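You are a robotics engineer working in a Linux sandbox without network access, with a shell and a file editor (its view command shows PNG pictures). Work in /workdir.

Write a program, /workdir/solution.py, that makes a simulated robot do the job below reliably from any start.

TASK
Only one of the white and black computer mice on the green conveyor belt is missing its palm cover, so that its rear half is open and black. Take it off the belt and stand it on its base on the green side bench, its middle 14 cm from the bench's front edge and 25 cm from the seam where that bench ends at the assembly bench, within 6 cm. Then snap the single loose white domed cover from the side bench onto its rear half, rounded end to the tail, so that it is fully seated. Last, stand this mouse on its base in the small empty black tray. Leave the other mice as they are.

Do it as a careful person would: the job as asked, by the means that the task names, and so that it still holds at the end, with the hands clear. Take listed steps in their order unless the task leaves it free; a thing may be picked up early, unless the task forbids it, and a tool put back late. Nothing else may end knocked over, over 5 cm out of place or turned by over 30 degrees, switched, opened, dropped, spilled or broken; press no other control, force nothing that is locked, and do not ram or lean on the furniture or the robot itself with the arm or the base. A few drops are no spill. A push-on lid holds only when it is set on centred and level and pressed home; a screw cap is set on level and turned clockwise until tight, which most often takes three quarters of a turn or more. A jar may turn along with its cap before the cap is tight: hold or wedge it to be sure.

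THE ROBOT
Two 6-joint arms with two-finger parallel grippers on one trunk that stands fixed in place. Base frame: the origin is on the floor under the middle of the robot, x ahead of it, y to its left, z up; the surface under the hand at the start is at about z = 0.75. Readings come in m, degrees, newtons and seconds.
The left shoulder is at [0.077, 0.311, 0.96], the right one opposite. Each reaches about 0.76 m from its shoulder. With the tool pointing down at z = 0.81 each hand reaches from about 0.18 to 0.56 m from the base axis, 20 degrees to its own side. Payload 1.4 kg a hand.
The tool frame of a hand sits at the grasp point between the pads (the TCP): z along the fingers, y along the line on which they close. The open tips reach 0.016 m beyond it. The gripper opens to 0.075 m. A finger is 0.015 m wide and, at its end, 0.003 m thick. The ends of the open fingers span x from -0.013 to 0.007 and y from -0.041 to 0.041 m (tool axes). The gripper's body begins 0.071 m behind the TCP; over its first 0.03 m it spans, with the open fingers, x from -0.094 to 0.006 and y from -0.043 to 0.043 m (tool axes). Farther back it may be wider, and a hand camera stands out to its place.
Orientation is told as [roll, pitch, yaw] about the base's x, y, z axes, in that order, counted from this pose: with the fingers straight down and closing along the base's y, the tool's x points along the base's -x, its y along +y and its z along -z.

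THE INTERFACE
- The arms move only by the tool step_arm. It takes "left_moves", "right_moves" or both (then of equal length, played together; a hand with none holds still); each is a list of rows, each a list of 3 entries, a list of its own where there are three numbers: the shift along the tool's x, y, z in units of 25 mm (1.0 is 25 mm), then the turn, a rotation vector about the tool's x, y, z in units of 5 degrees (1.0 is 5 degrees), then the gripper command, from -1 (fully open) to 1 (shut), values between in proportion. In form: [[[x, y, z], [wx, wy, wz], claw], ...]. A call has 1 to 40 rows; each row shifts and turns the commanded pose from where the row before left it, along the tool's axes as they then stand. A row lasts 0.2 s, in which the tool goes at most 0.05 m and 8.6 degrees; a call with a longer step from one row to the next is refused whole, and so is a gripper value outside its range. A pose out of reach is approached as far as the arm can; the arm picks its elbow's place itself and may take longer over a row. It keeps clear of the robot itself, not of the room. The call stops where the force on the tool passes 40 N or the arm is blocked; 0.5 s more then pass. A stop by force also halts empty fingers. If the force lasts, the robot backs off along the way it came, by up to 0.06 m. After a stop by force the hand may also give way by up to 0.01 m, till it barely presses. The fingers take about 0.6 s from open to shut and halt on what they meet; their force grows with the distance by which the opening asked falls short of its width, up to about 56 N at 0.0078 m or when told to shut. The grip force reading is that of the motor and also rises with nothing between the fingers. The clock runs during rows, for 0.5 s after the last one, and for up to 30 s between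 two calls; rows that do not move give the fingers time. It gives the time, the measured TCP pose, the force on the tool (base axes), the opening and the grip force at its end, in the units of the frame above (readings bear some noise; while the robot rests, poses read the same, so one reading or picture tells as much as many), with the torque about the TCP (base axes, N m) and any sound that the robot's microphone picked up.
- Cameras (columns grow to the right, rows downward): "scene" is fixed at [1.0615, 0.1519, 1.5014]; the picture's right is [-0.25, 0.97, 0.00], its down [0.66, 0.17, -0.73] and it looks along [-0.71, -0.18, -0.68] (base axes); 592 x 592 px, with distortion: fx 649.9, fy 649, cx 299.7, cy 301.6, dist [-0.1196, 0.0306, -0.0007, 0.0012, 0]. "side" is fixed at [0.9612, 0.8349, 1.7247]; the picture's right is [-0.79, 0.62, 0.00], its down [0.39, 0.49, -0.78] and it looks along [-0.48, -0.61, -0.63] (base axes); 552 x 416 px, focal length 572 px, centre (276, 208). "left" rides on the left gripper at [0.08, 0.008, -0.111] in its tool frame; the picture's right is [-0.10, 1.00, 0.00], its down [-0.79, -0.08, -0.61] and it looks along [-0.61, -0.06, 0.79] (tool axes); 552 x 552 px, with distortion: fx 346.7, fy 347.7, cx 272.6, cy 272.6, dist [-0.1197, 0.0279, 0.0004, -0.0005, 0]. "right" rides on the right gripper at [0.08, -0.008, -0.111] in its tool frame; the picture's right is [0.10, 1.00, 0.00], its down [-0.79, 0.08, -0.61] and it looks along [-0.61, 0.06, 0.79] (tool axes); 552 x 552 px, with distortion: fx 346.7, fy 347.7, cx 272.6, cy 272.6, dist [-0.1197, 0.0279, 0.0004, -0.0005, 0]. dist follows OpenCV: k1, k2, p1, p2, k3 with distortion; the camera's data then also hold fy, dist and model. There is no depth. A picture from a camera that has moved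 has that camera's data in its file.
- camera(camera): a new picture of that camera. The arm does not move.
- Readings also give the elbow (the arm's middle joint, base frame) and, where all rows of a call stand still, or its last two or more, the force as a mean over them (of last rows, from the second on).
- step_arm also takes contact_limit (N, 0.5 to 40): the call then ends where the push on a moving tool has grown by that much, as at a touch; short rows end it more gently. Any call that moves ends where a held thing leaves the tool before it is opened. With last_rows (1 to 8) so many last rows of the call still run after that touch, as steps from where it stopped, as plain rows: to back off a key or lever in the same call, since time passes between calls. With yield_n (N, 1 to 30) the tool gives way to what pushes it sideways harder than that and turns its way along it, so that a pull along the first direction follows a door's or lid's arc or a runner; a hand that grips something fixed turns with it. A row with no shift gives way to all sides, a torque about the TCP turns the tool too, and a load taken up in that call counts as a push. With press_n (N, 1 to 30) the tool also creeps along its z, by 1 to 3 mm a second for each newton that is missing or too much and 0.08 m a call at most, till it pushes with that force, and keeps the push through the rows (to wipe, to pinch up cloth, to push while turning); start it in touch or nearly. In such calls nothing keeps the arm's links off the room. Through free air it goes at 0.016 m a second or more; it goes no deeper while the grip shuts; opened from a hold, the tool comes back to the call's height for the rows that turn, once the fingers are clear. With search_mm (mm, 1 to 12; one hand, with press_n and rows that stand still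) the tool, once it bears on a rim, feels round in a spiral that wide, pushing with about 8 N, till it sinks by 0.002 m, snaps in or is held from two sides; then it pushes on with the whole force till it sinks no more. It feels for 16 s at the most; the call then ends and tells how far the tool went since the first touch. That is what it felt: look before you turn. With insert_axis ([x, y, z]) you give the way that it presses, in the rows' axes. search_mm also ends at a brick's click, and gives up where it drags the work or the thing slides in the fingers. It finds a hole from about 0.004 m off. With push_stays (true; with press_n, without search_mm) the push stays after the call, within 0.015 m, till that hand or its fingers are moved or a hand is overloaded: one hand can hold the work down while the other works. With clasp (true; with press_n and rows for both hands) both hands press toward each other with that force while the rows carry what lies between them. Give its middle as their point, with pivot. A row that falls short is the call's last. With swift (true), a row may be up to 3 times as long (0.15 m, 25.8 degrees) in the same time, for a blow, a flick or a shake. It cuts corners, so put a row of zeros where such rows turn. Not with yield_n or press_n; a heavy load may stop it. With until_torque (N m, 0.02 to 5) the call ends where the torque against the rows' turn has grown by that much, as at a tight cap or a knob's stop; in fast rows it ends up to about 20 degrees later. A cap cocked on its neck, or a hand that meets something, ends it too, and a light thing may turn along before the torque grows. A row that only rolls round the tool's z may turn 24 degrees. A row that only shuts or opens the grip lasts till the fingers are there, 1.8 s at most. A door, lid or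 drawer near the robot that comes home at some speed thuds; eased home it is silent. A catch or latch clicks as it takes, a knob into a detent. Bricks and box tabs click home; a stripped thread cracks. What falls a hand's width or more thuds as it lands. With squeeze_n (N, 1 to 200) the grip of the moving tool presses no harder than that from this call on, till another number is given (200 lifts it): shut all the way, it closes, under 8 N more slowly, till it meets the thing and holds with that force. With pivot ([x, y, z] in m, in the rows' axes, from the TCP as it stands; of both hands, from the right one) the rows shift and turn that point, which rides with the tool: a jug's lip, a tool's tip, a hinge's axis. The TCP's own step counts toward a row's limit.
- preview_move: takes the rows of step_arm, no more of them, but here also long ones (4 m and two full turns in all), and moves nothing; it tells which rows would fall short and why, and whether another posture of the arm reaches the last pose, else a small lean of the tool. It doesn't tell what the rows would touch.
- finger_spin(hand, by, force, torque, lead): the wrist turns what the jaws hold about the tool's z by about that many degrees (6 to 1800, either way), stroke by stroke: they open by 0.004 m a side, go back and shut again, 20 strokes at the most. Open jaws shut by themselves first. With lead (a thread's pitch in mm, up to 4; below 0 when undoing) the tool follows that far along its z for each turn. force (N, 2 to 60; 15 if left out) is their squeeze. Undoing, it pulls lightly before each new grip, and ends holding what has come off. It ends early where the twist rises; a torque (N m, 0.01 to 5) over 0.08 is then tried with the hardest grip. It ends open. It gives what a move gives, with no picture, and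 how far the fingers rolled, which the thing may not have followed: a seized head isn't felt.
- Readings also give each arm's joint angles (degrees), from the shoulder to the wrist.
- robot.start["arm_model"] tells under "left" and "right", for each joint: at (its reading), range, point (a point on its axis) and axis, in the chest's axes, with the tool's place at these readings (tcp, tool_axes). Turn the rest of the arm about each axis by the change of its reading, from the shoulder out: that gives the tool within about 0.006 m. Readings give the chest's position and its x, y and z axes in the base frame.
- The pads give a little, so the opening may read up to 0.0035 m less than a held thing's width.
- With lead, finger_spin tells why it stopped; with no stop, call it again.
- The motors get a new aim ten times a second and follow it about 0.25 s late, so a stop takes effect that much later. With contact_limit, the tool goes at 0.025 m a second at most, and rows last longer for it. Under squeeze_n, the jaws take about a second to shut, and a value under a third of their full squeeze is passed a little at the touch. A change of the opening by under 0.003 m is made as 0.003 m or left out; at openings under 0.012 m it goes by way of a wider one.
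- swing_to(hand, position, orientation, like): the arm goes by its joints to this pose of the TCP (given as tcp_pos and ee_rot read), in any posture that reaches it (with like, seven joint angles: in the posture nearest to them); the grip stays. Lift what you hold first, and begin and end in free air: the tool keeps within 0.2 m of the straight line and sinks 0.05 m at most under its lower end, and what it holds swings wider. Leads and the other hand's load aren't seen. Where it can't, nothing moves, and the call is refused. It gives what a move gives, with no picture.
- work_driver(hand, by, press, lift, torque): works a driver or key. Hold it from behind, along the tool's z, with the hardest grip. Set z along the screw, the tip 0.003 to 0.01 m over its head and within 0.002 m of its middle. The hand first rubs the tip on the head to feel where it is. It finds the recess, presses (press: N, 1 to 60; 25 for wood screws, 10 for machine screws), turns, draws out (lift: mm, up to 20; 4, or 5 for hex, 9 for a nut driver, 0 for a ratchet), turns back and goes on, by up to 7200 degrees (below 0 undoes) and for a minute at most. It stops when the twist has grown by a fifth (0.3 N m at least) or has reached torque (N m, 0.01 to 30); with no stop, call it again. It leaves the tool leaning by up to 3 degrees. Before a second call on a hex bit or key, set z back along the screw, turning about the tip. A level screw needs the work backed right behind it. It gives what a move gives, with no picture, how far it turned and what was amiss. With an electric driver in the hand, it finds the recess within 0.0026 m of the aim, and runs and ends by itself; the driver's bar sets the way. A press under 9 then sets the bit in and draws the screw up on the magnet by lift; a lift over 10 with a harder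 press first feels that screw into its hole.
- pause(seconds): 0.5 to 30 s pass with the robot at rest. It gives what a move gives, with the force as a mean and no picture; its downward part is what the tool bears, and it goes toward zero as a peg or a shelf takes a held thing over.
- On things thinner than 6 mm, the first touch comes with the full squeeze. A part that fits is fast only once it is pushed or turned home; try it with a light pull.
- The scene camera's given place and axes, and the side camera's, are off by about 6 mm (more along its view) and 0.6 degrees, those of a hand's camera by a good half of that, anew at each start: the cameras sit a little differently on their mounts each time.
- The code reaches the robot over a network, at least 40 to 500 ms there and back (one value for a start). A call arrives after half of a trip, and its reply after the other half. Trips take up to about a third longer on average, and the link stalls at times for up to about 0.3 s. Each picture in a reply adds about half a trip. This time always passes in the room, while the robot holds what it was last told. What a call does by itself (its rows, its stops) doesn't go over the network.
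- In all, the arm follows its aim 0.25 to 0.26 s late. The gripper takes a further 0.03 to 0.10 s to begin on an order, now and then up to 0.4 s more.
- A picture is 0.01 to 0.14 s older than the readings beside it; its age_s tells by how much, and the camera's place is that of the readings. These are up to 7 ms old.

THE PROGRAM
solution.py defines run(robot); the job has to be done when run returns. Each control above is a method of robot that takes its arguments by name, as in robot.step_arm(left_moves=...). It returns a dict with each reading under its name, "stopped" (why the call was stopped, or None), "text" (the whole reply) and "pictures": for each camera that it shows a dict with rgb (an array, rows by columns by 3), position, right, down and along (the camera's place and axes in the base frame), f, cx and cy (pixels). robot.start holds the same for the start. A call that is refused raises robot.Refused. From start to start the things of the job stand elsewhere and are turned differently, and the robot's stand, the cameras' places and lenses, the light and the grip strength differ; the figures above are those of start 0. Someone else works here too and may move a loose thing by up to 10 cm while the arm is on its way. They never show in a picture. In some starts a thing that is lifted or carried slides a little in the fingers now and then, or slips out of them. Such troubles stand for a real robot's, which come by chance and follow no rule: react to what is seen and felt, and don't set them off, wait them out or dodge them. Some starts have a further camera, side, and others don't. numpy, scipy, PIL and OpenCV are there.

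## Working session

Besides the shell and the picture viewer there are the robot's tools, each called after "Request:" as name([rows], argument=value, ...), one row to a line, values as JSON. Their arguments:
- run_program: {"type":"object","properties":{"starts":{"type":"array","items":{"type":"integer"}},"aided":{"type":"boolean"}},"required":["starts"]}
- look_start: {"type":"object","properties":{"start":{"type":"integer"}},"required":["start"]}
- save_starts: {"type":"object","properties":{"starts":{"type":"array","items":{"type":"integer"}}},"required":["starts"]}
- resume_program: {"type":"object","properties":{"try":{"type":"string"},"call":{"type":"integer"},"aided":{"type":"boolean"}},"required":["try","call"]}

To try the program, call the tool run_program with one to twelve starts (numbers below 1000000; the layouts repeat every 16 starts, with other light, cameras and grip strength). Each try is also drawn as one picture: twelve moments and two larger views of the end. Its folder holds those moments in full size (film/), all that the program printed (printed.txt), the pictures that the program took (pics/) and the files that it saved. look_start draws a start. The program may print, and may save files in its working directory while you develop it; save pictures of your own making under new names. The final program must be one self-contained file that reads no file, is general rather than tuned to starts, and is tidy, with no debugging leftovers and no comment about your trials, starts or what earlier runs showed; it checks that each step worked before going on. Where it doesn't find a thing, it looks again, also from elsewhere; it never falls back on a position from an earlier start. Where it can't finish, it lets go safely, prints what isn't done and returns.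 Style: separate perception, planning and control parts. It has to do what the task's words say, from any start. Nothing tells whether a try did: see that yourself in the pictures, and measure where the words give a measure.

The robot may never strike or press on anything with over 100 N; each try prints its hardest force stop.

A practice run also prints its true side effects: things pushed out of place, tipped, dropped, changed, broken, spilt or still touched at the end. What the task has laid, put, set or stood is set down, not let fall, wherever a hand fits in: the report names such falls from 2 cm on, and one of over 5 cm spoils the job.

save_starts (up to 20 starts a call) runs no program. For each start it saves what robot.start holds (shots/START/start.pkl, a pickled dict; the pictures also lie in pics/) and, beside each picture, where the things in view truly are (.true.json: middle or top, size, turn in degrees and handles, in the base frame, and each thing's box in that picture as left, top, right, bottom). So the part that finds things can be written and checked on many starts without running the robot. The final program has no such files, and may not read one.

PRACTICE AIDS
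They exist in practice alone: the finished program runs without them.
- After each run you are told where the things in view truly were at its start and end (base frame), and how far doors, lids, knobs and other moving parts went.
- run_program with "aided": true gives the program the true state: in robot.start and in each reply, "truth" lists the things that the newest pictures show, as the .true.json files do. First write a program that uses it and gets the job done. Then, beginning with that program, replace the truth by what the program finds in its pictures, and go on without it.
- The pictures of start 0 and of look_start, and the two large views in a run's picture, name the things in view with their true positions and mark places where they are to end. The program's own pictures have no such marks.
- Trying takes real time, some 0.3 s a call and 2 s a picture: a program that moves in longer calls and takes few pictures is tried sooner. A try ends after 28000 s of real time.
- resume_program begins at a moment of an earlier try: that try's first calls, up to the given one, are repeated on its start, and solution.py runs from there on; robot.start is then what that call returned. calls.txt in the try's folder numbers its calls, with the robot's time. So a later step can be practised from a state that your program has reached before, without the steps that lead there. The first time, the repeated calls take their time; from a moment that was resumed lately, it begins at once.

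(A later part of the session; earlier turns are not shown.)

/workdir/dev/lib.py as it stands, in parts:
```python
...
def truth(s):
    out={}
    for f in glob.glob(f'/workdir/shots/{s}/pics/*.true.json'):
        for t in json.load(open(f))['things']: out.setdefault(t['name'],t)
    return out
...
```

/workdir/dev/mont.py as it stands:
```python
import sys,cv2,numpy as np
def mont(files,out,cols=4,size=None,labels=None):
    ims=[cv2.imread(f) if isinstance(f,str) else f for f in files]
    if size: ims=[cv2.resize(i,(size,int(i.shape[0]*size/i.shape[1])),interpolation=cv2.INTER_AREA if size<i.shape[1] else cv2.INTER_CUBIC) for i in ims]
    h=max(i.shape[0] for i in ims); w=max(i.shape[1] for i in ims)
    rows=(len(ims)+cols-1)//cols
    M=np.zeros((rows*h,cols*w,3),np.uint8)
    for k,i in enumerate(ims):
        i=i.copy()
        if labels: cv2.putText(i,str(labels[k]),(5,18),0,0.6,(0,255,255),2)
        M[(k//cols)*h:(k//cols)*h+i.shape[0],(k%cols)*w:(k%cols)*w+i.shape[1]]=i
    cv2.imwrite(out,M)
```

```bash
cd /workdir/dev; cat src/40_kin* src/60_arm*; cat tail.py show.py lib.py sm.sh ed.py build.sh
```

```text
# ======================================================================================
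# Planning: the arms' kinematics. Joints: swing, shoulder, elbow, wrist pitch, roll, spin
# ======================================================================================

SIDES = ("left", "right")
ARM_FOOT = {"left": np.array([0.06, 0.3]), "right": np.array([0.06, -0.3])}
SHOULDER_OUT, SHOULDER_HEIGHT = 0.02, 0.96
UPPER_ARM, FOREARM, WRIST_LINK = 0.264, 0.2522, 0.074
ELBOW_STRAIGHT, LONGEST_STRETCH = 13.76, 0.5149
WRIST_TO_TCP = np.array([0.044, 0.0, 0.1663])
DOWN = np.diag([-1.0, 1.0, -1.0])
JOINT_LOW = np.array([-140, -88, 22, -88, -88, -118])
JOINT_HIGH = np.array([140, 118, 160, 88, 88, 118])
STAND_FRONT, STAND_TOP = 0.155, 0.824       # the robot keeps its hands out of this block
HAND_CORNERS = np.array([[0, 45, 12, 15], [0, -45, 12, 15], [0, 58, -40, 17], [0, -58, -40, 17],
                         [-75, 50, -68, 19], [-75, -50, -68, 19], [80, 0, -111, 34]]) * MM     # centre and radius


def joints_for(side, T):
    """The joint angles for a tool pose or a stack of them; out of reach, those of the stretched arm."""
    wrist = T[..., :3, 3] - T[..., :3, :3] @ WRIST_TO_TCP
    dx, dy = wrist[..., 0] - ARM_FOOT[side][0], wrist[..., 1] - ARM_FOOT[side][1]
    swing = np.arctan2(dy, dx)
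    c, s, R = np.cos(swing)[..., None], np.sin(swing)[..., None], T[..., :3, :3] @ DOWN
    ahead, across = c * R[..., 0, :] + s * R[..., 1, :], c * R[..., 1, :] - s * R[..., 0, :]
    pitch = np.arctan2(ahead[..., 2], R[..., 2, 2])
    roll, spin = -np.arcsin(np.clip(across[..., 2], -1, 1)), np.arctan2(across[..., 0], across[..., 1])
    out = np.hypot(dx, dy) + WRIST_LINK * np.sin(pitch) - SHOULDER_OUT
    up = wrist[..., 2] + WRIST_LINK * np.cos(pitch) - SHOULDER_HEIGHT
    bend = np.arccos(np.clip((out ** 2 + up ** 2 - UPPER_ARM ** 2 - FOREARM ** 2) / (2 * UPPER_ARM * FOREARM), -1, 1))
    upper = np.arctan2(out, up) - np.arctan2(FOREARM * np.sin(bend), UPPER_ARM + FOREARM * np.cos(bend))
    elbow = bend + np.radians(ELBOW_STRAIGHT)
    return np.degrees(np.stack([swing, upper, elbow, pitch + np.pi - upper - elbow, roll, spin], -1))


def tool_at(side, q):
    swing, upper, elbow, flex, roll, spin = q
    pitch = upper + elbow + flex - 180
    angles = np.radians([upper, upper + elbow - ELBOW_STRAIGHT, pitch])
    links = np.array([UPPER_ARM, FOREARM, -WRIST_LINK])
    wrist = turn("z", swing) @ [SHOULDER_OUT + links @ np.sin(angles), 0, SHOULDER_HEIGHT + links @ np.cos(angles)]
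    R = turn("z", swing) @ turn("YXZ", [pitch, roll, spin]) @ DOWN
    return pose(wrist + [*ARM_FOOT[side], 0] + R @ WRIST_TO_TCP, R)


def joint_room(side, T):
    """What is left at a pose to the nearest limit, below 0 beyond it: degrees of a joint, or millimetres
    of the arm's stretch or of the hand's way to the robot's stand."""
    q = joints_for(side, T)
    stretch = (UPPER_ARM + FOREARM) * np.cos(np.radians(q[..., 2] - ELBOW_STRAIGHT) / 2)
    corners = placed(T, HAND_CORNERS[:, :3])
    off_stand = np.maximum(corners[..., 0] - STAND_FRONT, corners[..., 2] - STAND_TOP) - HAND_CORNERS[:, 3]
    return np.min([np.minimum(q - JOINT_LOW, JOINT_HIGH - q).min(-1),
                   (LONGEST_STRETCH - stretch) / MM, off_stand.min(-1) / MM], 0)


def straight_path(side, A, B, shares):
    """Poses from A to B on a straight line, turning about the vertical the way that the wrist allows."""
    x, y, z, w = Rotation.from_matrix(B[:3, :3] @ A[:3, :3].T).as_quat()
    change = joints_for(side, B) - joints_for(side, A)
    by_joints = change[0] + change[5]
    twist = by_joints + wrap(2 * np.degrees(np.arctan2(z, w)) - by_joints)
    rest = rotvec(A[:3, :3].T @ turn("z", -twist) @ B[:3, :3])
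    return [pose(A[:3, 3] + s * (B[:3, 3] - A[:3, 3]), turn("z", s * twist) @ A[:3, :3] @ from_rotvec(s * rest))
            for s in shares]


# ======================================================================================
# Control: one arm with its gripper and camera
# ======================================================================================

JOINT_FRICTION = np.array([0.16, 0.68, 0.3, 0.17, 0.3, 0.24])    # how far each joint trails its aim, in degrees
JOINT_STIFFNESS = np.array([1.4, 1.4, 1.4, 0.7, 0.17, 0.17])     # N m for each degree
FULL_GAP = 0.075
FREE_HEIGHT = TABLE_HEIGHT + 0.085                               # an empty hand passes over the loose things here
PARKED = {"left": pose((0.28, 0.48, 0.95), tool_rotation(20, 0)),
          "right": pose((0.28, -0.46, 0.95), tool_rotation(-20, 0))}


class Trouble(Exception):
    """A step did not work."""


class Arm:
    """Poses are in the base frame as this arm reports it; its camera measures things in that same frame."""

    def __init__(self, robot, side):
        self.robot, self.side = robot, side
        self.claw, self.heard_snap = -1.0, False
        self.sag = self.empty_sag = np.zeros(6)     # what the joints' aims need on top of the angles wanted
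        self.load = self.held = None                # the thing in the fingers, and its pose in the tool frame
        self.read(robot.start)
        self.aim = self.T
        self.given_mount = inv(self.T) @ View(robot.start["pictures"][side]).T
        self.mount, self.mount_fits = self.given_mount, []

    def read(self, reply):
        self.T = pose(reply[self.side + "_tcp_pos"], turn("xyz", reply[self.side + "_ee_rot"]) @ DOWN)
        self.gap = reply[self.side + "_finger_gap"]
        self.upward_force = reply[self.side + "_wrist_force"][2]
        self.heard_snap |= "snap" in reply["text"]

    def send(self, aims, **options):
        """Plays a list of commanded poses; tells whether it got to their end or near it."""
        for first in range(0, len(aims), 40):
            rows, last = [], self.aim
            for aim in aims[first:first + 40]:
                step, last = inv(last) @ aim, aim
                rows.append([(step[:3, 3] / 0.025).tolist(), (rotvec(step) / 5).tolist(), self.claw])
            try:
                reply = self.robot.step_arm(**{self.side + "_moves": rows}, **options)
            except self.robot.Refused as refusal:
                raise Trouble("a move was refused (%s)" % refusal)
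            self.read(reply)
            if reply["stopped"] or "out of reach" in reply["text"]:
                self.aim = self.T
                return not reply["stopped"] and gap_between(self.T, aims[-1])[0] < 0.015
            self.aim = last
        return True

    def aims_for(self, target, speed):
        """Commanded poses that take the tool straight to the target, each joint led by its friction."""
        distance, angle = gap_between(self.T, target)
        sweep = abs(joints_for(self.side, target) - joints_for(self.side, self.T))
        count = int(np.ceil(max(distance / (0.2 * speed), max(angle, sweep[0] + sweep[5]) / 5.0))) + 1
        steps = np.minimum(1.0, np.minimum(np.arange(count) + 1, np.arange(count, 0, -1)) / 2)
        q, lead, aims = joints_for(self.side, self.T), np.zeros(6), []
        for T in straight_path(self.side, self.T, target, np.cumsum(steps) / steps.sum()):
            before, q = q, np.clip(joints_for(self.side, T), JOINT_LOW, JOINT_HIGH)
            lead = np.clip(lead + (q - before) / 0.08, -1, 1)
            aims.append(tool_at(self.side, q + self.sag + lead * JOINT_FRICTION))
        return aims + aims[-1:], lead

    def move(self, target, speed=0.12, within=4 * MM):
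        """Goes to a pose through free air, or as near as the joints allow, and corrects until it is there."""
        q = np.clip(joints_for(self.side, target), JOINT_LOW, JOINT_HIGH)
        target = tool_at(self.side, q)
        for _ in range(5):
            aims, lead = self.aims_for(target, speed)
            if not self.send(aims):
                raise Trouble("the %s arm was stopped" % self.side)
            self.sag = self.sag + 0.3 * np.clip((q - joints_for(self.side, self.T)) * abs(lead), -0.8, 0.8)
            distance, angle = gap_between(self.T, target)
            if distance < within and angle < 0.4 + 300 * within:
                return

    def rise(self, height):
        if self.T[2, 3] < height - 0.01:
            self.move(shifted(self.T, (height - self.T[2, 3]) * UP), 0.08, 0.01)

    def travel(self, target):
        """Takes the empty hand to a pose, over the things on the table."""
        if np.linalg.norm(target[:2, 3] - self.T[:2, 3]) > 0.02 or gap_between(self.T, target)[1] > 12:
            self.rise(FREE_HEIGHT)
            self.move(shifted(target, max(FREE_HEIGHT - target[2, 3], 0) * UP), 0.18, 0.012)
        self.move(target, 0.1, 0.006)

    def park(self):
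        if gap_between(self.T, PARKED[self.side])[0] > 0.03:
            self.rise(FREE_HEIGHT + 0.05)
            self.move(PARKED[self.side], 0.2, 0.02)

    def lower(self, expected):
        """Goes down in small steps until the tool no longer follows, which it should do after the expected way."""
        start, lags, forces, depth = self.T, [], [], 0.0
        while depth < expected + 0.035:
            near = depth > expected - 0.016
            depth += (2 if near else 4) * MM
            aims, _ = self.aims_for(shifted(start, -depth * UP), 0.02)
            if not self.send(aims[-2:]):
                raise Trouble("the %s arm was stopped" % self.side)
            lags.append(depth - (start[2, 3] - self.T[2, 3]))
            forces.append(self.upward_force)
            held_back = lags[-1] - min(lags[-6:])
            pushed_back = len(forces) > 2 and forces[-1] > np.median(forces[:-1]) + 3 and held_back > 1.2 * MM
            if held_back > 7 * MM or (near and (held_back > 4 * MM or pushed_back)):
                return
        raise Trouble("the %s hand found nothing to set its load on" % self.side)

    def push(self, tool, point, force):
        """Lets a point (tool frame) bear with a force vector on what it meets when the tool is at this pose."""
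        q = joints_for(self.side, tool)
        lever = [(apply(tool_at(self.side, q + 0.01 * e), point) - apply(tool, point)) / np.radians(0.01) for e in np.eye(6)]
        aim = tool_at(self.side, q + self.sag + np.array(lever) @ force / JOINT_STIFFNESS)
        self.send(straight_path(self.side, self.aim, aim, [*np.arange(1, 9) / 8, 1, 1]))

    def ease_off(self, by):
        """Takes a push back, and lifts the tool a little."""
        self.send(straight_path(self.side, self.aim, shifted(self.T, by * UP), np.arange(1, 9) / 8))

    def holds(self):
        return self.gap > 0.045

    def shut(self, squeeze):
        self.claw, self.empty_sag = 1.0, self.sag
        self.send([self.aim] * 6, squeeze_n=squeeze)

    def open(self):
        self.send([self.T])
        self.claw, self.sag, self.load = -1.0, self.empty_sag, None
        self.send([self.aim] * 6)

    def look(self):
        """A picture of the hand's camera, with the hand itself masked."""
        view = View(self.robot.camera(camera=self.side)["pictures"][self.side])
        tool = view.T @ inv(self.given_mount)
        if self.claw < 0 and len(self.mount_fits) < 5:
            self.calibrate(view)
        view.T = tool @ self.mount
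        tips, roots = fingers(np.reshape(FINGER_TIP, (-1, 3)), self.gap), fingers(FINGER_ROOT, self.gap)
        for body in [np.r_[tip, root[:3]] for tip, root in zip(tips, roots)] + list(roots) + [np.array(PALM)]:
            view.silhouette(apply(inv(self.mount), body * MM), 3, view.hidden)
        return view

    def calibrate(self, view):
        """Finds how the camera really sits from the open fingertips in its picture."""
        shape = {str(k): Part(tip, "dark", open_end=-1) for k, tip in enumerate(fingers(FINGER_TIP, self.gap))}
        guess = inv(self.given_mount)
        fit = fit_shape(view, shape, guess, (0.3, 0.3, 0.3, 4, 4, 4), (16, 12, 9, 6, 4, 3, 2, 2), 2.0)
        if fit.good(0.75):
            self.mount_fits.append(np.r_[rotvec(inv(guess) @ fit.T), (inv(guess) @ fit.T)[:3, 3] / MM])
            self.mount = inv(guess @ nudge(np.median(self.mount_fits, 0)))


# ---------------- development only ----------------
import pickle, os, time, traceback
np.set_printoptions(precision=1, suppress=True, linewidth=200)
LOG = []
SPY = None
class Spy:
    def __init__(self, robot):
        self._r = robot; self.start = robot.start; self.Refused = robot.Refused; self.n = 0; self.truth = {}; self.t = 0
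    def __getattr__(self, name):
        f = getattr(self._r, name)
        def g(**kw):
            r = f(**kw); self.n += 1; self.t = r.get('t', self.t)
            for t in r.get('truth') or []: self.truth[t['name']] = t
            e = {k: v for k, v in r.items() if k not in ('pictures', 'truth')}
            extra = [l[:220] for l in r.get('text', '').split('\n') if l and not l.startswith(('left_', 'right_', 'chest', 't:', 'left joints', 'right joints', 'stops so far'))]
            if extra and name != 'camera': print('   !', self.n, name, extra)
            LOG.append(dict(kind='call', n=self.n, name=name, kw=kw, reply=e, truth=r.get('truth')))
            return r
        return g
def _logview(v, side):
    v.n = SPY.n
    LOG.append(dict(kind='view', n=v.n, side=side, rgb=cv2.imencode('.png', v.rgb.astype(np.uint8))[1], T=v.T, focal=v.focal, centre=v.centre, dist=v.dist, hidden=np.packbits(v.hidden)))
_look = Arm.look
def look(self):
    v = _look(self); _logview(v, self.side); LOG[-1].update(gap=self.gap, mount=self.mount, tool=self.T)
    return v
Arm.look = look
_fit = fit_shape
def fit_shape(view, shape, T0, *a, **k):
    f = _fit(view, shape, T0, *a, **k)
    name = [n for n, s in globals().items() if s is shape and n.isupper()]
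    if name:
        if not hasattr(view, 'n'): _logview(view, 'fixed')
        LOG.append(dict(kind='fit', n=view.n, shape=name[0], T0=T0, T=f.T, support=f.support, count=f.count))
    return f
def six(T): return np.r_[T[:3, 3] / MM, rotvec(T)].round(1)
def where(T): return '(%d %d %d h%d l%d)' % (*(T[:3, 3] / MM), wrap(yaw_of(T) + 90), lean_of(T))
_track = track
def track(view, kind, guess, *a, **k):
    i0 = len(LOG); T = _track(view, kind, guess, *a, **k); fs = [e for e in LOG[i0:] if e['kind'] == 'fit']
    LOG.append(dict(kind='track', n=view.n, what=kind, guess=guess, T=T, hidden=np.packbits(view.hidden)))
    print('      .', view.n, kind, ['%.2f/%d' % (e['support'], e['count']) for e in fs], None if T is None else six(inv(guess) @ T))
    return T
_find_all = find_all
def find_all(view, kind, guess, radius, *a, **k):
    t0 = time.process_time(); F = _find_all(view, kind, guess, radius, *a, **k)
    LOG.append(dict(kind='find', n=SPY.n, what=kind, guess=guess, radius=radius, found=F, hidden=np.packbits(view.hidden)))
    print('    ?', SPY.n, kind, radius, [where(T) for T in F], '%.1fs' % (time.process_time() - t0))
    return F
_plan = plan_carry
def plan_carry(thing, *a, **k):
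    p = _plan(thing, *a, **k)
    if p:
        G = SEAT @ p.grasp if thing.kind == 'cover' else p.grasp
        print('  plan', SPY.n, thing.kind, where(thing.T), p.side, 'y%d h%d t%d' % (apply(G, [0, 0, .016])[1] / MM, heading_of(G), np.degrees(np.arccos(min(1, -G[2, 2]))).round()), '->', where(p.end), 'z%d' % (p.height / MM), 'RELAY' * int(p.relay), 'room %d' % joint_room(p.side, thing.T @ p.grasp))
    else: print('  plan', SPY.n, thing.kind, where(thing.T), None)
    return p
def _wrap(name):
    f = getattr(Job, name)
    def g(self, *a, **k):
        print('#', SPY.n, 't=%d' % SPY.t, name)
        try: return f(self, *a, **k)
        except Trouble as e:
            if name != 'recover': print('   TROUBLE', SPY.n, e, [x.name for x in traceback.extract_tb(e.__traceback__)[1:]])
            raise
    setattr(Job, name, g)
for _n in ('survey', 'stand_on_bench', 'bring_cover', 'lay_cover', 'seat_cover', 'press', 'stand_in_tray', 'recover'): _wrap(_n)
_ce = Job.cover_error
def cover_error(self, view):
    e = _ce(self, view); print('error', SPY.n, six(e), centred(e)); return e
Job.cover_error = cover_error
_si = stands_in
def stands_in(a, b):
    r = _si(a, b); print('in tray', six(inv(a) @ b), r); return r
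_lower = Arm.lower
def lower(self, expected):
    z = self.T[2, 3]; n = SPY.n
    try: _lower(self, expected)
    finally: print('lowered', SPY.n, 'expected %.0f went %.0f' % (expected / MM, (z - self.T[2, 3]) / MM), 'F', [e['reply'][self.side + '_wrist_force'][2] for e in LOG if e['kind'] == 'call' and e['n'] > n][-5:])
Arm.lower = lower
_run = run
def run(robot):
    global SPY
    import contextlib
    SPY = Spy(robot)
    with open('out.txt', 'w', buffering=1) as f, contextlib.redirect_stdout(f):
        try: _run(SPY)
        except Exception: traceback.print_exc(file=f)
        print('end', SPY.n, 't=%d' % SPY.t)
    pickle.dump(LOG, open('log.pkl', 'wb'))
    print(''.join(l for l in open('out.txt') if l.startswith(('Looking', 'Done', 'Not done', 'Traceback', 'end')))[:400])
from lib import *
# usage: show.py run:n,n run:n ... [opts]
args=[a for a in sys.argv[1:] if ':' in a and '=' not in a]; opt=eval('dict(%s)'%''.join(a for a in sys.argv[1:] if '=' in a)); cols=opt.pop('cols',3); size=opt.pop('size',480); ims=[]; lab=[]
for a in args:
    run,ns=a.split(':'); L,V=load(run)
    for n in ns.split(','):
        n=max(k for k in V if k<=int(n)); ims.append(overlay(L,V,n,**opt)); lab.append('%s:%d'%(run.split('start')[-1],n))
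mont(ims,'m1.png',cols,size,lab)
import glob,pickle,json,sys,time
for f in sorted(glob.glob('/workdir/dev/src/[0-8]*.py')): exec(compile(open(f).read(),f,'exec'))
from mont import mont
np.set_printoptions(precision=2,suppress=True,linewidth=200)
def draw(view,shape,T,z=3,crop=110,im=None):
    c=view.pixels(apply(T,np.concatenate([p.points[[0,-1]] for p in shape.values()])).mean(0)*0+apply(T,[0,0,.015]))
    o=np.clip(c.astype(int)-crop,0,view.size-2*crop)
    if im is None:
        im=(255*(view.rgb[o[1]:o[1]+2*crop,o[0]:o[0]+2*crop,::-1]/255)**.7).astype(np.uint8); im=cv2.resize(im,None,fx=z,fy=z,interpolation=cv2.INTER_CUBIC)
    for r in find_edges(view,shape,T,3):
        for p,s in zip((view.pixels(apply(T,r['points']))-o+.5)*z-.5,r['strength']): cv2.circle(im,(int(round(p[0])),int(round(p[1]))),1,(0,0,255) if s>0 else (255,0,255),-1)
    return im
def truth(s):
    out={}
    for f in glob.glob(f'/workdir/shots/{s}/pics/*.true.json'):
        for t in json.load(open(f))['things']: out.setdefault(t['name'],t)
    return out
def tool(r,h='left'): return pose(r[h+'_tcp_pos'],turn('xyz',r[h+'_ee_rot'])@DOWN)
def six(T): return np.r_[T[:3, 3] / MM, rotvec(T)].round(1)
def jac(side,q):
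    T=tool_at(side,q); J=[]
    for e in np.eye(6):
        U=tool_at(side,q+.01*e); J.append(np.r_[(U[:3,3]-T[:3,3]),np.radians(rotvec(U@inv(T)))]/np.radians(.01))
    return np.array(J).T
def toview(e):
    v=View(dict(rgb=cv2.imdecode(e['rgb'],1),right=e['T'][:3,0],down=e['T'][:3,1],along=e['T'][:3,2],position=e['T'][:3,3],f=e['focal'][0],fy=e['focal'][1],cx=e['centre'][0],cy=e['centre'][1],dist=e['dist']))
    v.hidden=np.unpackbits(e['hidden'])[:v.hidden.size].reshape(v.hidden.shape); v.tool=e.get('tool'); v.n=e['n']; v.gap=e.get('gap'); v.mount=e.get('mount'); return v
def load(run):
    L=pickle.load(open((glob.glob(f'/workdir/runs/{run}/log.pkl') or glob.glob(f'/workdir/runs/{run}*/log.pkl'))[0],'rb')); return L,{e['n']:e for e in L if e['kind']=='view'}
def overlay(L,V,n,crop=None,z=1,marks=True):
    v=toview(V[n]); im=(255*(v.rgb[...,::-1]/255)**.75).astype(np.uint8).copy()
    x0,y0,x1,y1=crop or (0,0,*v.size); im=cv2.resize(im[y0:y1,x0:x1],None,fx=z,fy=z,interpolation=cv2.INTER_CUBIC)
    if marks:
        cs,_=cv2.findContours(cv2.resize(v.hidden[y0:y1,x0:x1],None,fx=z,fy=z),cv2.RETR_LIST,cv2.CHAIN_APPROX_SIMPLE); cv2.drawContours(im,cs,-1,(255,0,0),1)
        F=[e for e in L if e['kind']=='fit' and e['n']==n]; y=36
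        for sh in sorted({e['shape'] for e in F}):
            f=max([e for e in F if e['shape']==sh],key=lambda e:e['support']*min(e['count'],60))
            h=[e for e in L if e['kind'] in ('track','find') and e['n']==n and SHAPES[e['what']] is globals()[sh]]
            if h: v.hidden=np.unpackbits(h[0]['hidden'])[:v.hidden.size].reshape(v.hidden.shape)
            for r in find_edges(v,globals()[sh],f['T'],2,4):
                u=v.pixels(apply(f['T'],r['points'])); ok=(r['strength']>.1)&(abs(((u-r['found'])*r['normal']).sum(1))<1)
                for p,k in zip((u-[x0,y0]+.5)*z-.5,ok): cv2.circle(im,(int(round(p[0])),int(round(p[1]))),1,(0,255,0) if k else (0,0,255),-1)
            cv2.putText(im,'%s %.2f %d'%(sh,f['support'],f['count']),(5,y),0,.5,(0,255,255),1); y+=16
    return im
#!/bin/bash
# summary of the runs with this prefix
for d in /workdir/runs/$1*; do echo "== $(basename $d)"; grep -E "${2:-TROUBLE|Traceback|Error|^error|^lowered|^in tray|   !|Done|Not done|^end|plan .*(RELAY|None)}" $d/out.txt | cut -c1-${3:-170}; done
def sub(p, *pairs):
    p='/workdir/dev/'+(p if p.startswith('tail') else 'src/'+p); s=open(p).read()
    for a,b in pairs:
        assert s.count(a)>=1,(p,a); s=s.replace(a,b)
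    open(p,'w').write(s)
#!/bin/bash
# usage: build.sh [extra files...]
cd /workdir/dev; cat src/[0-8]*.py "$@" > ../solution.py; python -m py_compile ../solution.py && wc -l ../solution.py
```

```bash
cd /workdir/dev; export OMP_NUM_THREADS=1 OPENBLAS_NUM_THREADS=1; python show.py 020_start17:117,163,212 020_start16:121,170 020_start31:98; ./sm.sh 020_start17 "tray|TROUBLE|plan" | head -40
```

```text
== 020_start17
    ? 3 tray 0.52 ['(238 -329 749 h92 l0)'] 1.6s
  plan 3 open mouse (535 197 750 h-62 l0) left y20 h89 t8 -> (298 121 750 h-38 l0) z22  room 27
  plan 6 open mouse (522 219 752 h-62 l3) left y20 h89 t8 -> (298 121 750 h-38 l0) z22  room 28
  plan 38 cover (298 -36 749 h0 l0) left y24 h89 t8 -> (328 98 760 h-37 l11) z50  room 22
  plan 42 cover (291 -4 747 h0 l3) left y24 h89 t8 -> (328 102 767 h-38 l11) z50  room 21
# 91 t=152 stand_in_tray
  plan 91 mouse (298 123 752 h-37 l4) right y20 h89 t0 -> (238 -329 753 h-79 l0) z44  room 29
  plan 97 mouse (298 108 753 h-33 l1) right y20 h89 t0 -> (238 -329 753 h-79 l0) z36  room 30
      . 114 tray ['0.05/236', '0.88/197'] [-11.3   6.6  -3.    0.8   0.5   3.9]
      . 117 tray ['0.39/244', '0.42/243'] None
    ? 117 tray 0.03 [] 0.1s
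   TROUBLE 117 the tray is not where it was ['stand_in_tray', 'sight']
Looking again, because the tray is not where it was
    ? 142 tray 0.3 ['(237 -329 749 h92 l0)'] 0.7s
# 142 t=247 stand_in_tray
  plan 142 mouse (265 -86 750 h-64 l0) right y20 h89 t0 -> (237 -329 753 h-79 l0) z36  room 19
  plan 146 mouse (252 -71 749 h-60 l2) right y20 h89 t0 -> (237 -329 753 h-79 l0) z36  room 20
      . 160 tray ['0.05/241', '0.89/201'] [-11.1   6.8  -3.1   0.7   0.5   3.9]
      . 163 tray ['0.37/246', '0.43/244'] None
    ? 163 tray 0.03 [] 0.1s
   TROUBLE 163 the tray is not where it was ['stand_in_tray', 'sight']
Looking again, because the tray is not where it was
    ? 189 tray 0.3 ['(238 -329 749 h92 l0)'] 0.8s
# 189 t=338 stand_in_tray
  plan 189 mouse (265 -85 750 h-64 l0) right y20 h89 t0 -> (238 -329 753 h-79 l0) z36  room 19
  plan 193 mouse (253 -71 749 h-60 l2) right y20 h89 t0 -> (238 -329 753 h-79 l0) z36  room 20
      . 207 tray ['0.06/240', '0.90/200'] [-11.3   7.2  -3.2   0.8   0.5   3.9]
      . 212 tray ['0.41/246', '0.44/245'] None
    ? 212 tray 0.03 [] 0.1s
   TROUBLE 212 the tray is not where it was ['stand_in_tray', 'sight']
Looking again, because the tray is not where it was
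    ? 237 tray 0.3 ['(237 -329 749 h92 l0)'] 0.7s
# 237 t=430 stand_in_tray
  plan 237 mouse (263 -85 750 h-64 l0) right y20 h89 t0 -> (237 -329 753 h-79 l0) z36  room 19
  plan 241 mouse (251 -71 749 h-60 l2) right y20 h89 t0 -> (237 -329 753 h-79 l0) z36  room 20
      . 255 tray ['0.05/231', '0.88/199'] [-11.2   6.   -3.1   0.8   0.4   3.9]
      . 258 tray ['0.35/243', '0.41/241'] None
    ? 258 tray 0.03 [] 0.1s
   TROUBLE 258 the tray is not where it was ['stand_in_tray', 'sight']
```

View /workdir/dev/m1.png

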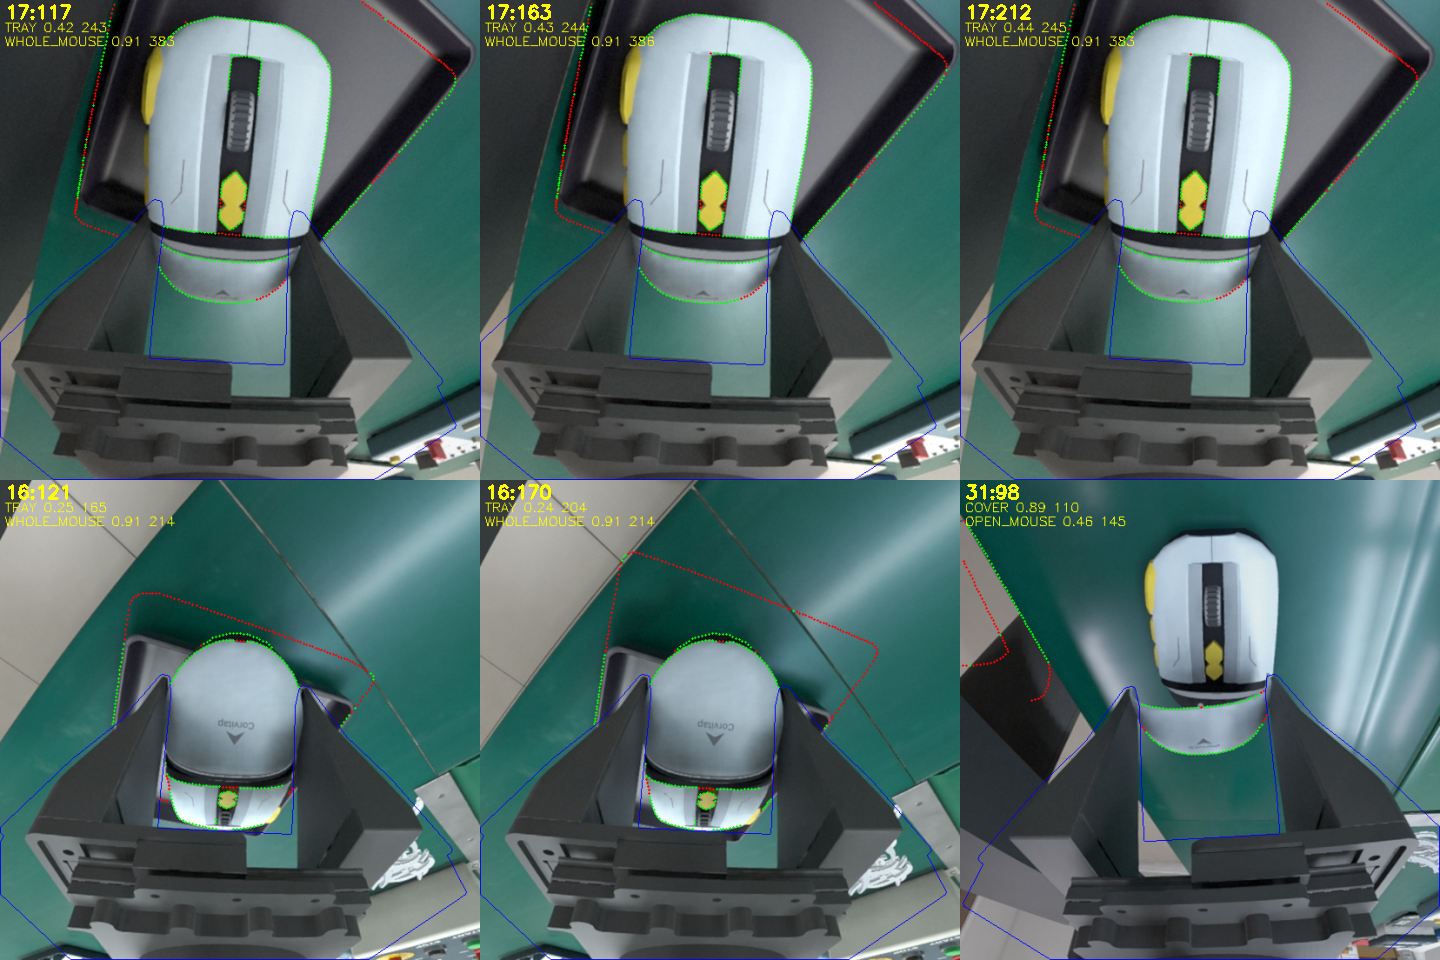

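```bash
cd /workdir/dev; export OMP_NUM_THREADS=1 OPENBLAS_NUM_THREADS=1; ./sm.sh 020 "tray" | grep -v "^#" | awk '/==/{c=0} {c++; if(c<14) print}' | cut -c1-130; python show.py 020_start17:114 020_start16:235,240 020_start22:125 020_start26:125,135
```

```text
== 020_start16
    ? 3 tray 0.52 ['(314 -303 749 h118 l0)'] 2.2s
      . 119 tray ['0.00/208', '0.42/195'] None
    ? 119 tray 0.14 ['(296 -237 748 h119 l0)'] 0.9s
      . 121 tray ['0.24/204', '0.18/199'] None
    ? 121 tray 0.03 [] 0.1s
   TROUBLE 121 the tray is not where it was ['stand_in_tray', 'sight']
Looking again, because the tray is not where it was
    ? 146 tray 0.3 ['(314 -303 749 h118 l0)'] 0.7s
      . 168 tray ['0.00/204', '0.38/217'] None
    ? 168 tray 0.14 ['(293 -233 748 h119 l0)'] 0.7s
      . 170 tray ['0.24/204', '0.23/202'] None
    ? 170 tray 0.03 [] 0.1s
== 020_start17
    ? 3 tray 0.52 ['(238 -329 749 h92 l0)'] 1.6s
      . 114 tray ['0.05/236', '0.88/197'] [-11.3   6.6  -3.    0.8   0.5   3.9]
      . 117 tray ['0.39/244', '0.42/243'] None
    ? 117 tray 0.03 [] 0.1s
   TROUBLE 117 the tray is not where it was ['stand_in_tray', 'sight']
Looking again, because the tray is not where it was
    ? 142 tray 0.3 ['(237 -329 749 h92 l0)'] 0.7s
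      . 160 tray ['0.05/241', '0.89/201'] [-11.1   6.8  -3.1   0.7   0.5   3.9]
      . 163 tray ['0.37/246', '0.43/244'] None
    ? 163 tray 0.03 [] 0.1s
   TROUBLE 163 the tray is not where it was ['stand_in_tray', 'sight']
Looking again, because the tray is not where it was
== 020_start22
    ? 3 tray 0.52 ['(407 -229 749 h-2 l0)'] 2.4s
    ? 56 tray 0.045 ['(418 -241 749 h-2 l2)'] 0.1s
      . 137 tray ['0.44/243', '0.90/227'] [-19.2  -3.2  -4.5  -2.3   2.8   5.2]
      . 140 tray ['0.88/232', '0.89/232'] [-0.1  1.6 -0.5 -0.2  0.1  0.1]
      . 142 tray ['0.89/236', '0.89/236'] [ 0.7  0.  -0.1 -0.1  0.1 -0. ]
      . 163 tray ['0.39/215', '0.95/220'] [-5.  -9.4  0.2 -2.3  1.3 -0.5]
in tray [  -2.1    3.2    7.7    0.1    3.8 -172.1] True
== 020_start26
    ? 3 tray 0.52 [] 1.3s
    ? 4 tray 0.52 [] 1.9s
    ? 7 tray 0.52 ['(429 -158 737 h104 l2)'] 2.2s
    ? 59 tray 0.045 ['(418 -153 742 h102 l1)'] 0.1s
      . 125 tray ['0.84/245', '0.85/246'] [ 2.6  2.   2.8 -2.9  0.5  2.2]
      . 128 tray ['0.85/253', '0.85/253'] [0.1 1.  0.4 0.  0.4 0.3]
      . 150 tray ['0.90/215', '0.94/218'] [-2.5 -8.2  0.7 -0.5  0.6 -0.1]
in tray [  1.9   0.2   6.6  -0.4  -1.2 179.1] True
== 020_start30
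    ? 3 tray 0.52 ['(738 -317 750 h0 l0)'] 2.4s
   TROUBLE 104 no hand can take the mouse ['stand_in_tray', 'fetch']
    ? 106 tray 0.3 [] 0.4s
    ? 107 tray 0.3 [] 0.9s
    ? 110 tray 0.3 [] 1.0s
    ? 114 tray 0.3 ['(778 -235 749 h-1 l0)'] 0.8s
   TROUBLE 121 no hand can take the mouse ['stand_in_tray', 'fetch']
    ? 123 tray 0.3 [] 0.5s
    ? 124 tray 0.3 [] 0.6s
    ? 127 tray 0.3 [] 1.5s
    ? 131 tray 0.3 [] 1.0s
    ? 134 tray 0.3 ['(970 -39 750 h-86 l0)'] 1.2s
== 020_start31
    ? 3 tray 0.52 [] 1.7s
    ? 4 tray 0.52 ['(356 -276 749 h31 l0)'] 1.5s
    ? 77 tray 0.045 ['(351 -300 747 h27 l1)'] 0.1s
```

View /workdir/dev/m1.png

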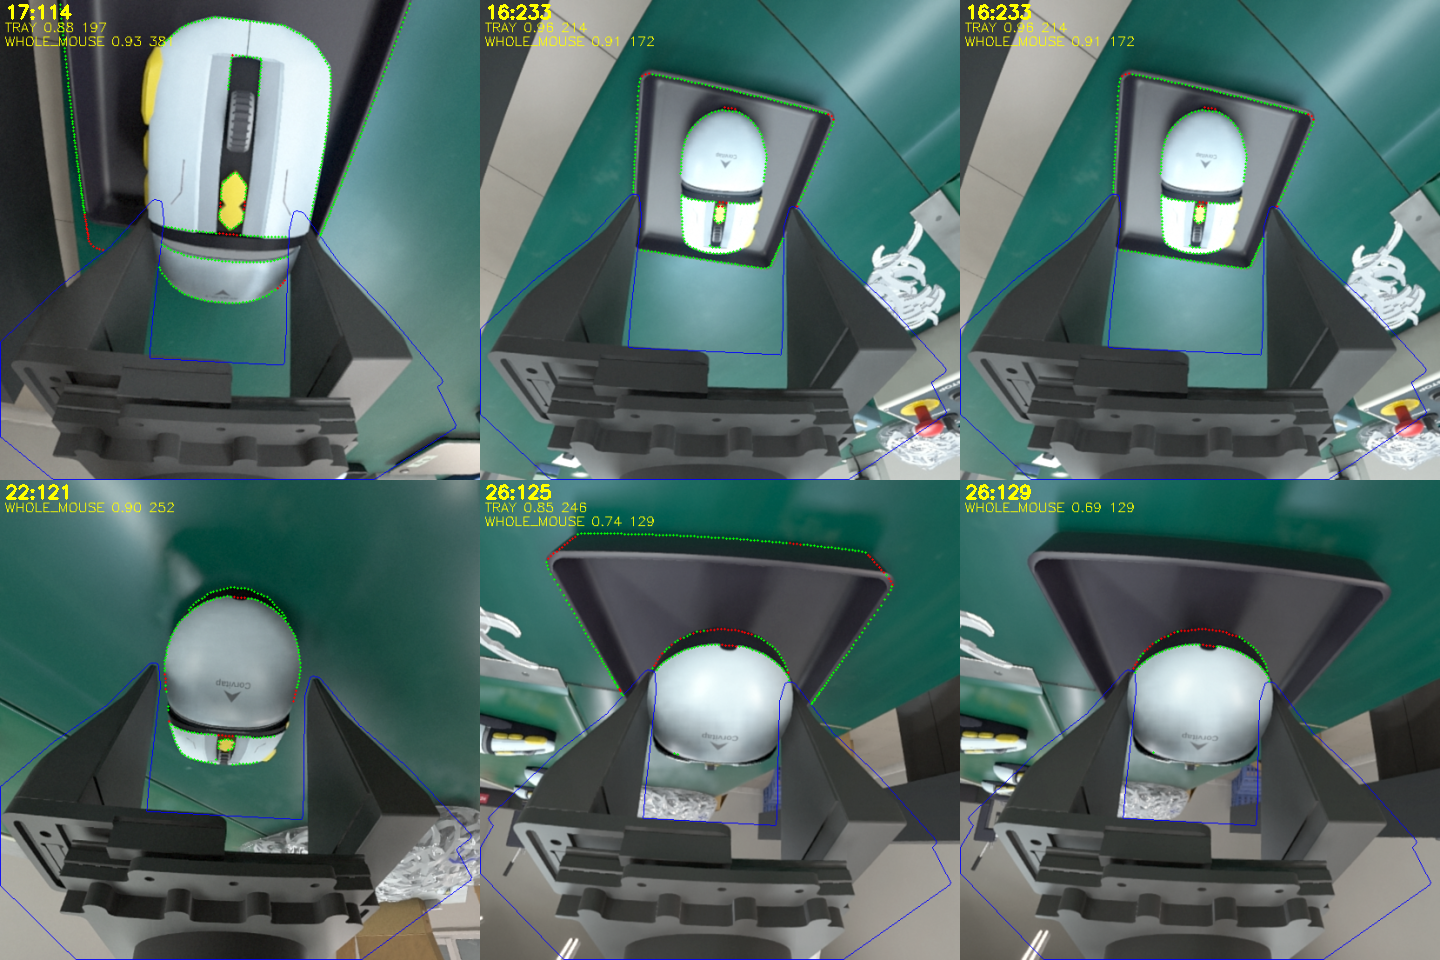

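```bash
cd /workdir/dev; export OMP_NUM_THREADS=1 OPENBLAS_NUM_THREADS=1; head -12 /workdir/runs/020_start30/out.txt | cut -c1-150; python - <<'E'
from lib import *
for s in range(16):
    t=truth(s); 
    print(s,[(k,np.round(np.array(v.get('middle',v.get('top')))*1000).astype(int).tolist(),v.get('turn')) for k,v in t.items() if 'tray' in k])
E
python show.py 020_start30:3,106,107,110,114,127
```

```text
# 0 t=0 survey
    ? 3 mouse 0.52 ['(592 304 749 h0 l0)', '(580 -6 749 h-14 l0)'] 4.1s
    ? 3 open mouse 0.52 ['(706 161 749 h-29 l0)'] 4.5s
    ? 3 tray 0.52 ['(738 -317 750 h0 l0)'] 2.4s
    ? 3 cover 0.52 ['(337 -62 749 h0 l0)', '(626 311 749 h-1 l0)', '(612 -14 749 h-15 l0)'] 2.8s
# 3 t=11 stand_on_bench
  plan 3 open mouse (706 161 749 h-29 l0) left y-36 h89 t36 -> (346 94 750 h-82 l0) z22  room 16
    ? 6 open mouse 0.045 ['(715 150 759 h-30 l1)'] 0.2s
    ? 6 mouse 0.045 [] 0.2s
  plan 6 open mouse (715 150 759 h-30 l1) left y-34 h89 t42 -> (346 94 750 h-82 l0) z22  room 30
      . 13 open mouse ['0.90/261', '0.90/261'] [-2.6 -2.5  1.4 -0.7  0.1 -0.3]
      . 16 open mouse ['0.90/254', '0.90/254'] [-0.9 -1.7 -1.2  0.4 -0.2  0.1]Traceback (most recent call last):
  File "<stdin>", line 4, in <module>
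TypeError: unsupported operand type(s) for *: 'NoneType' and 'int'
```

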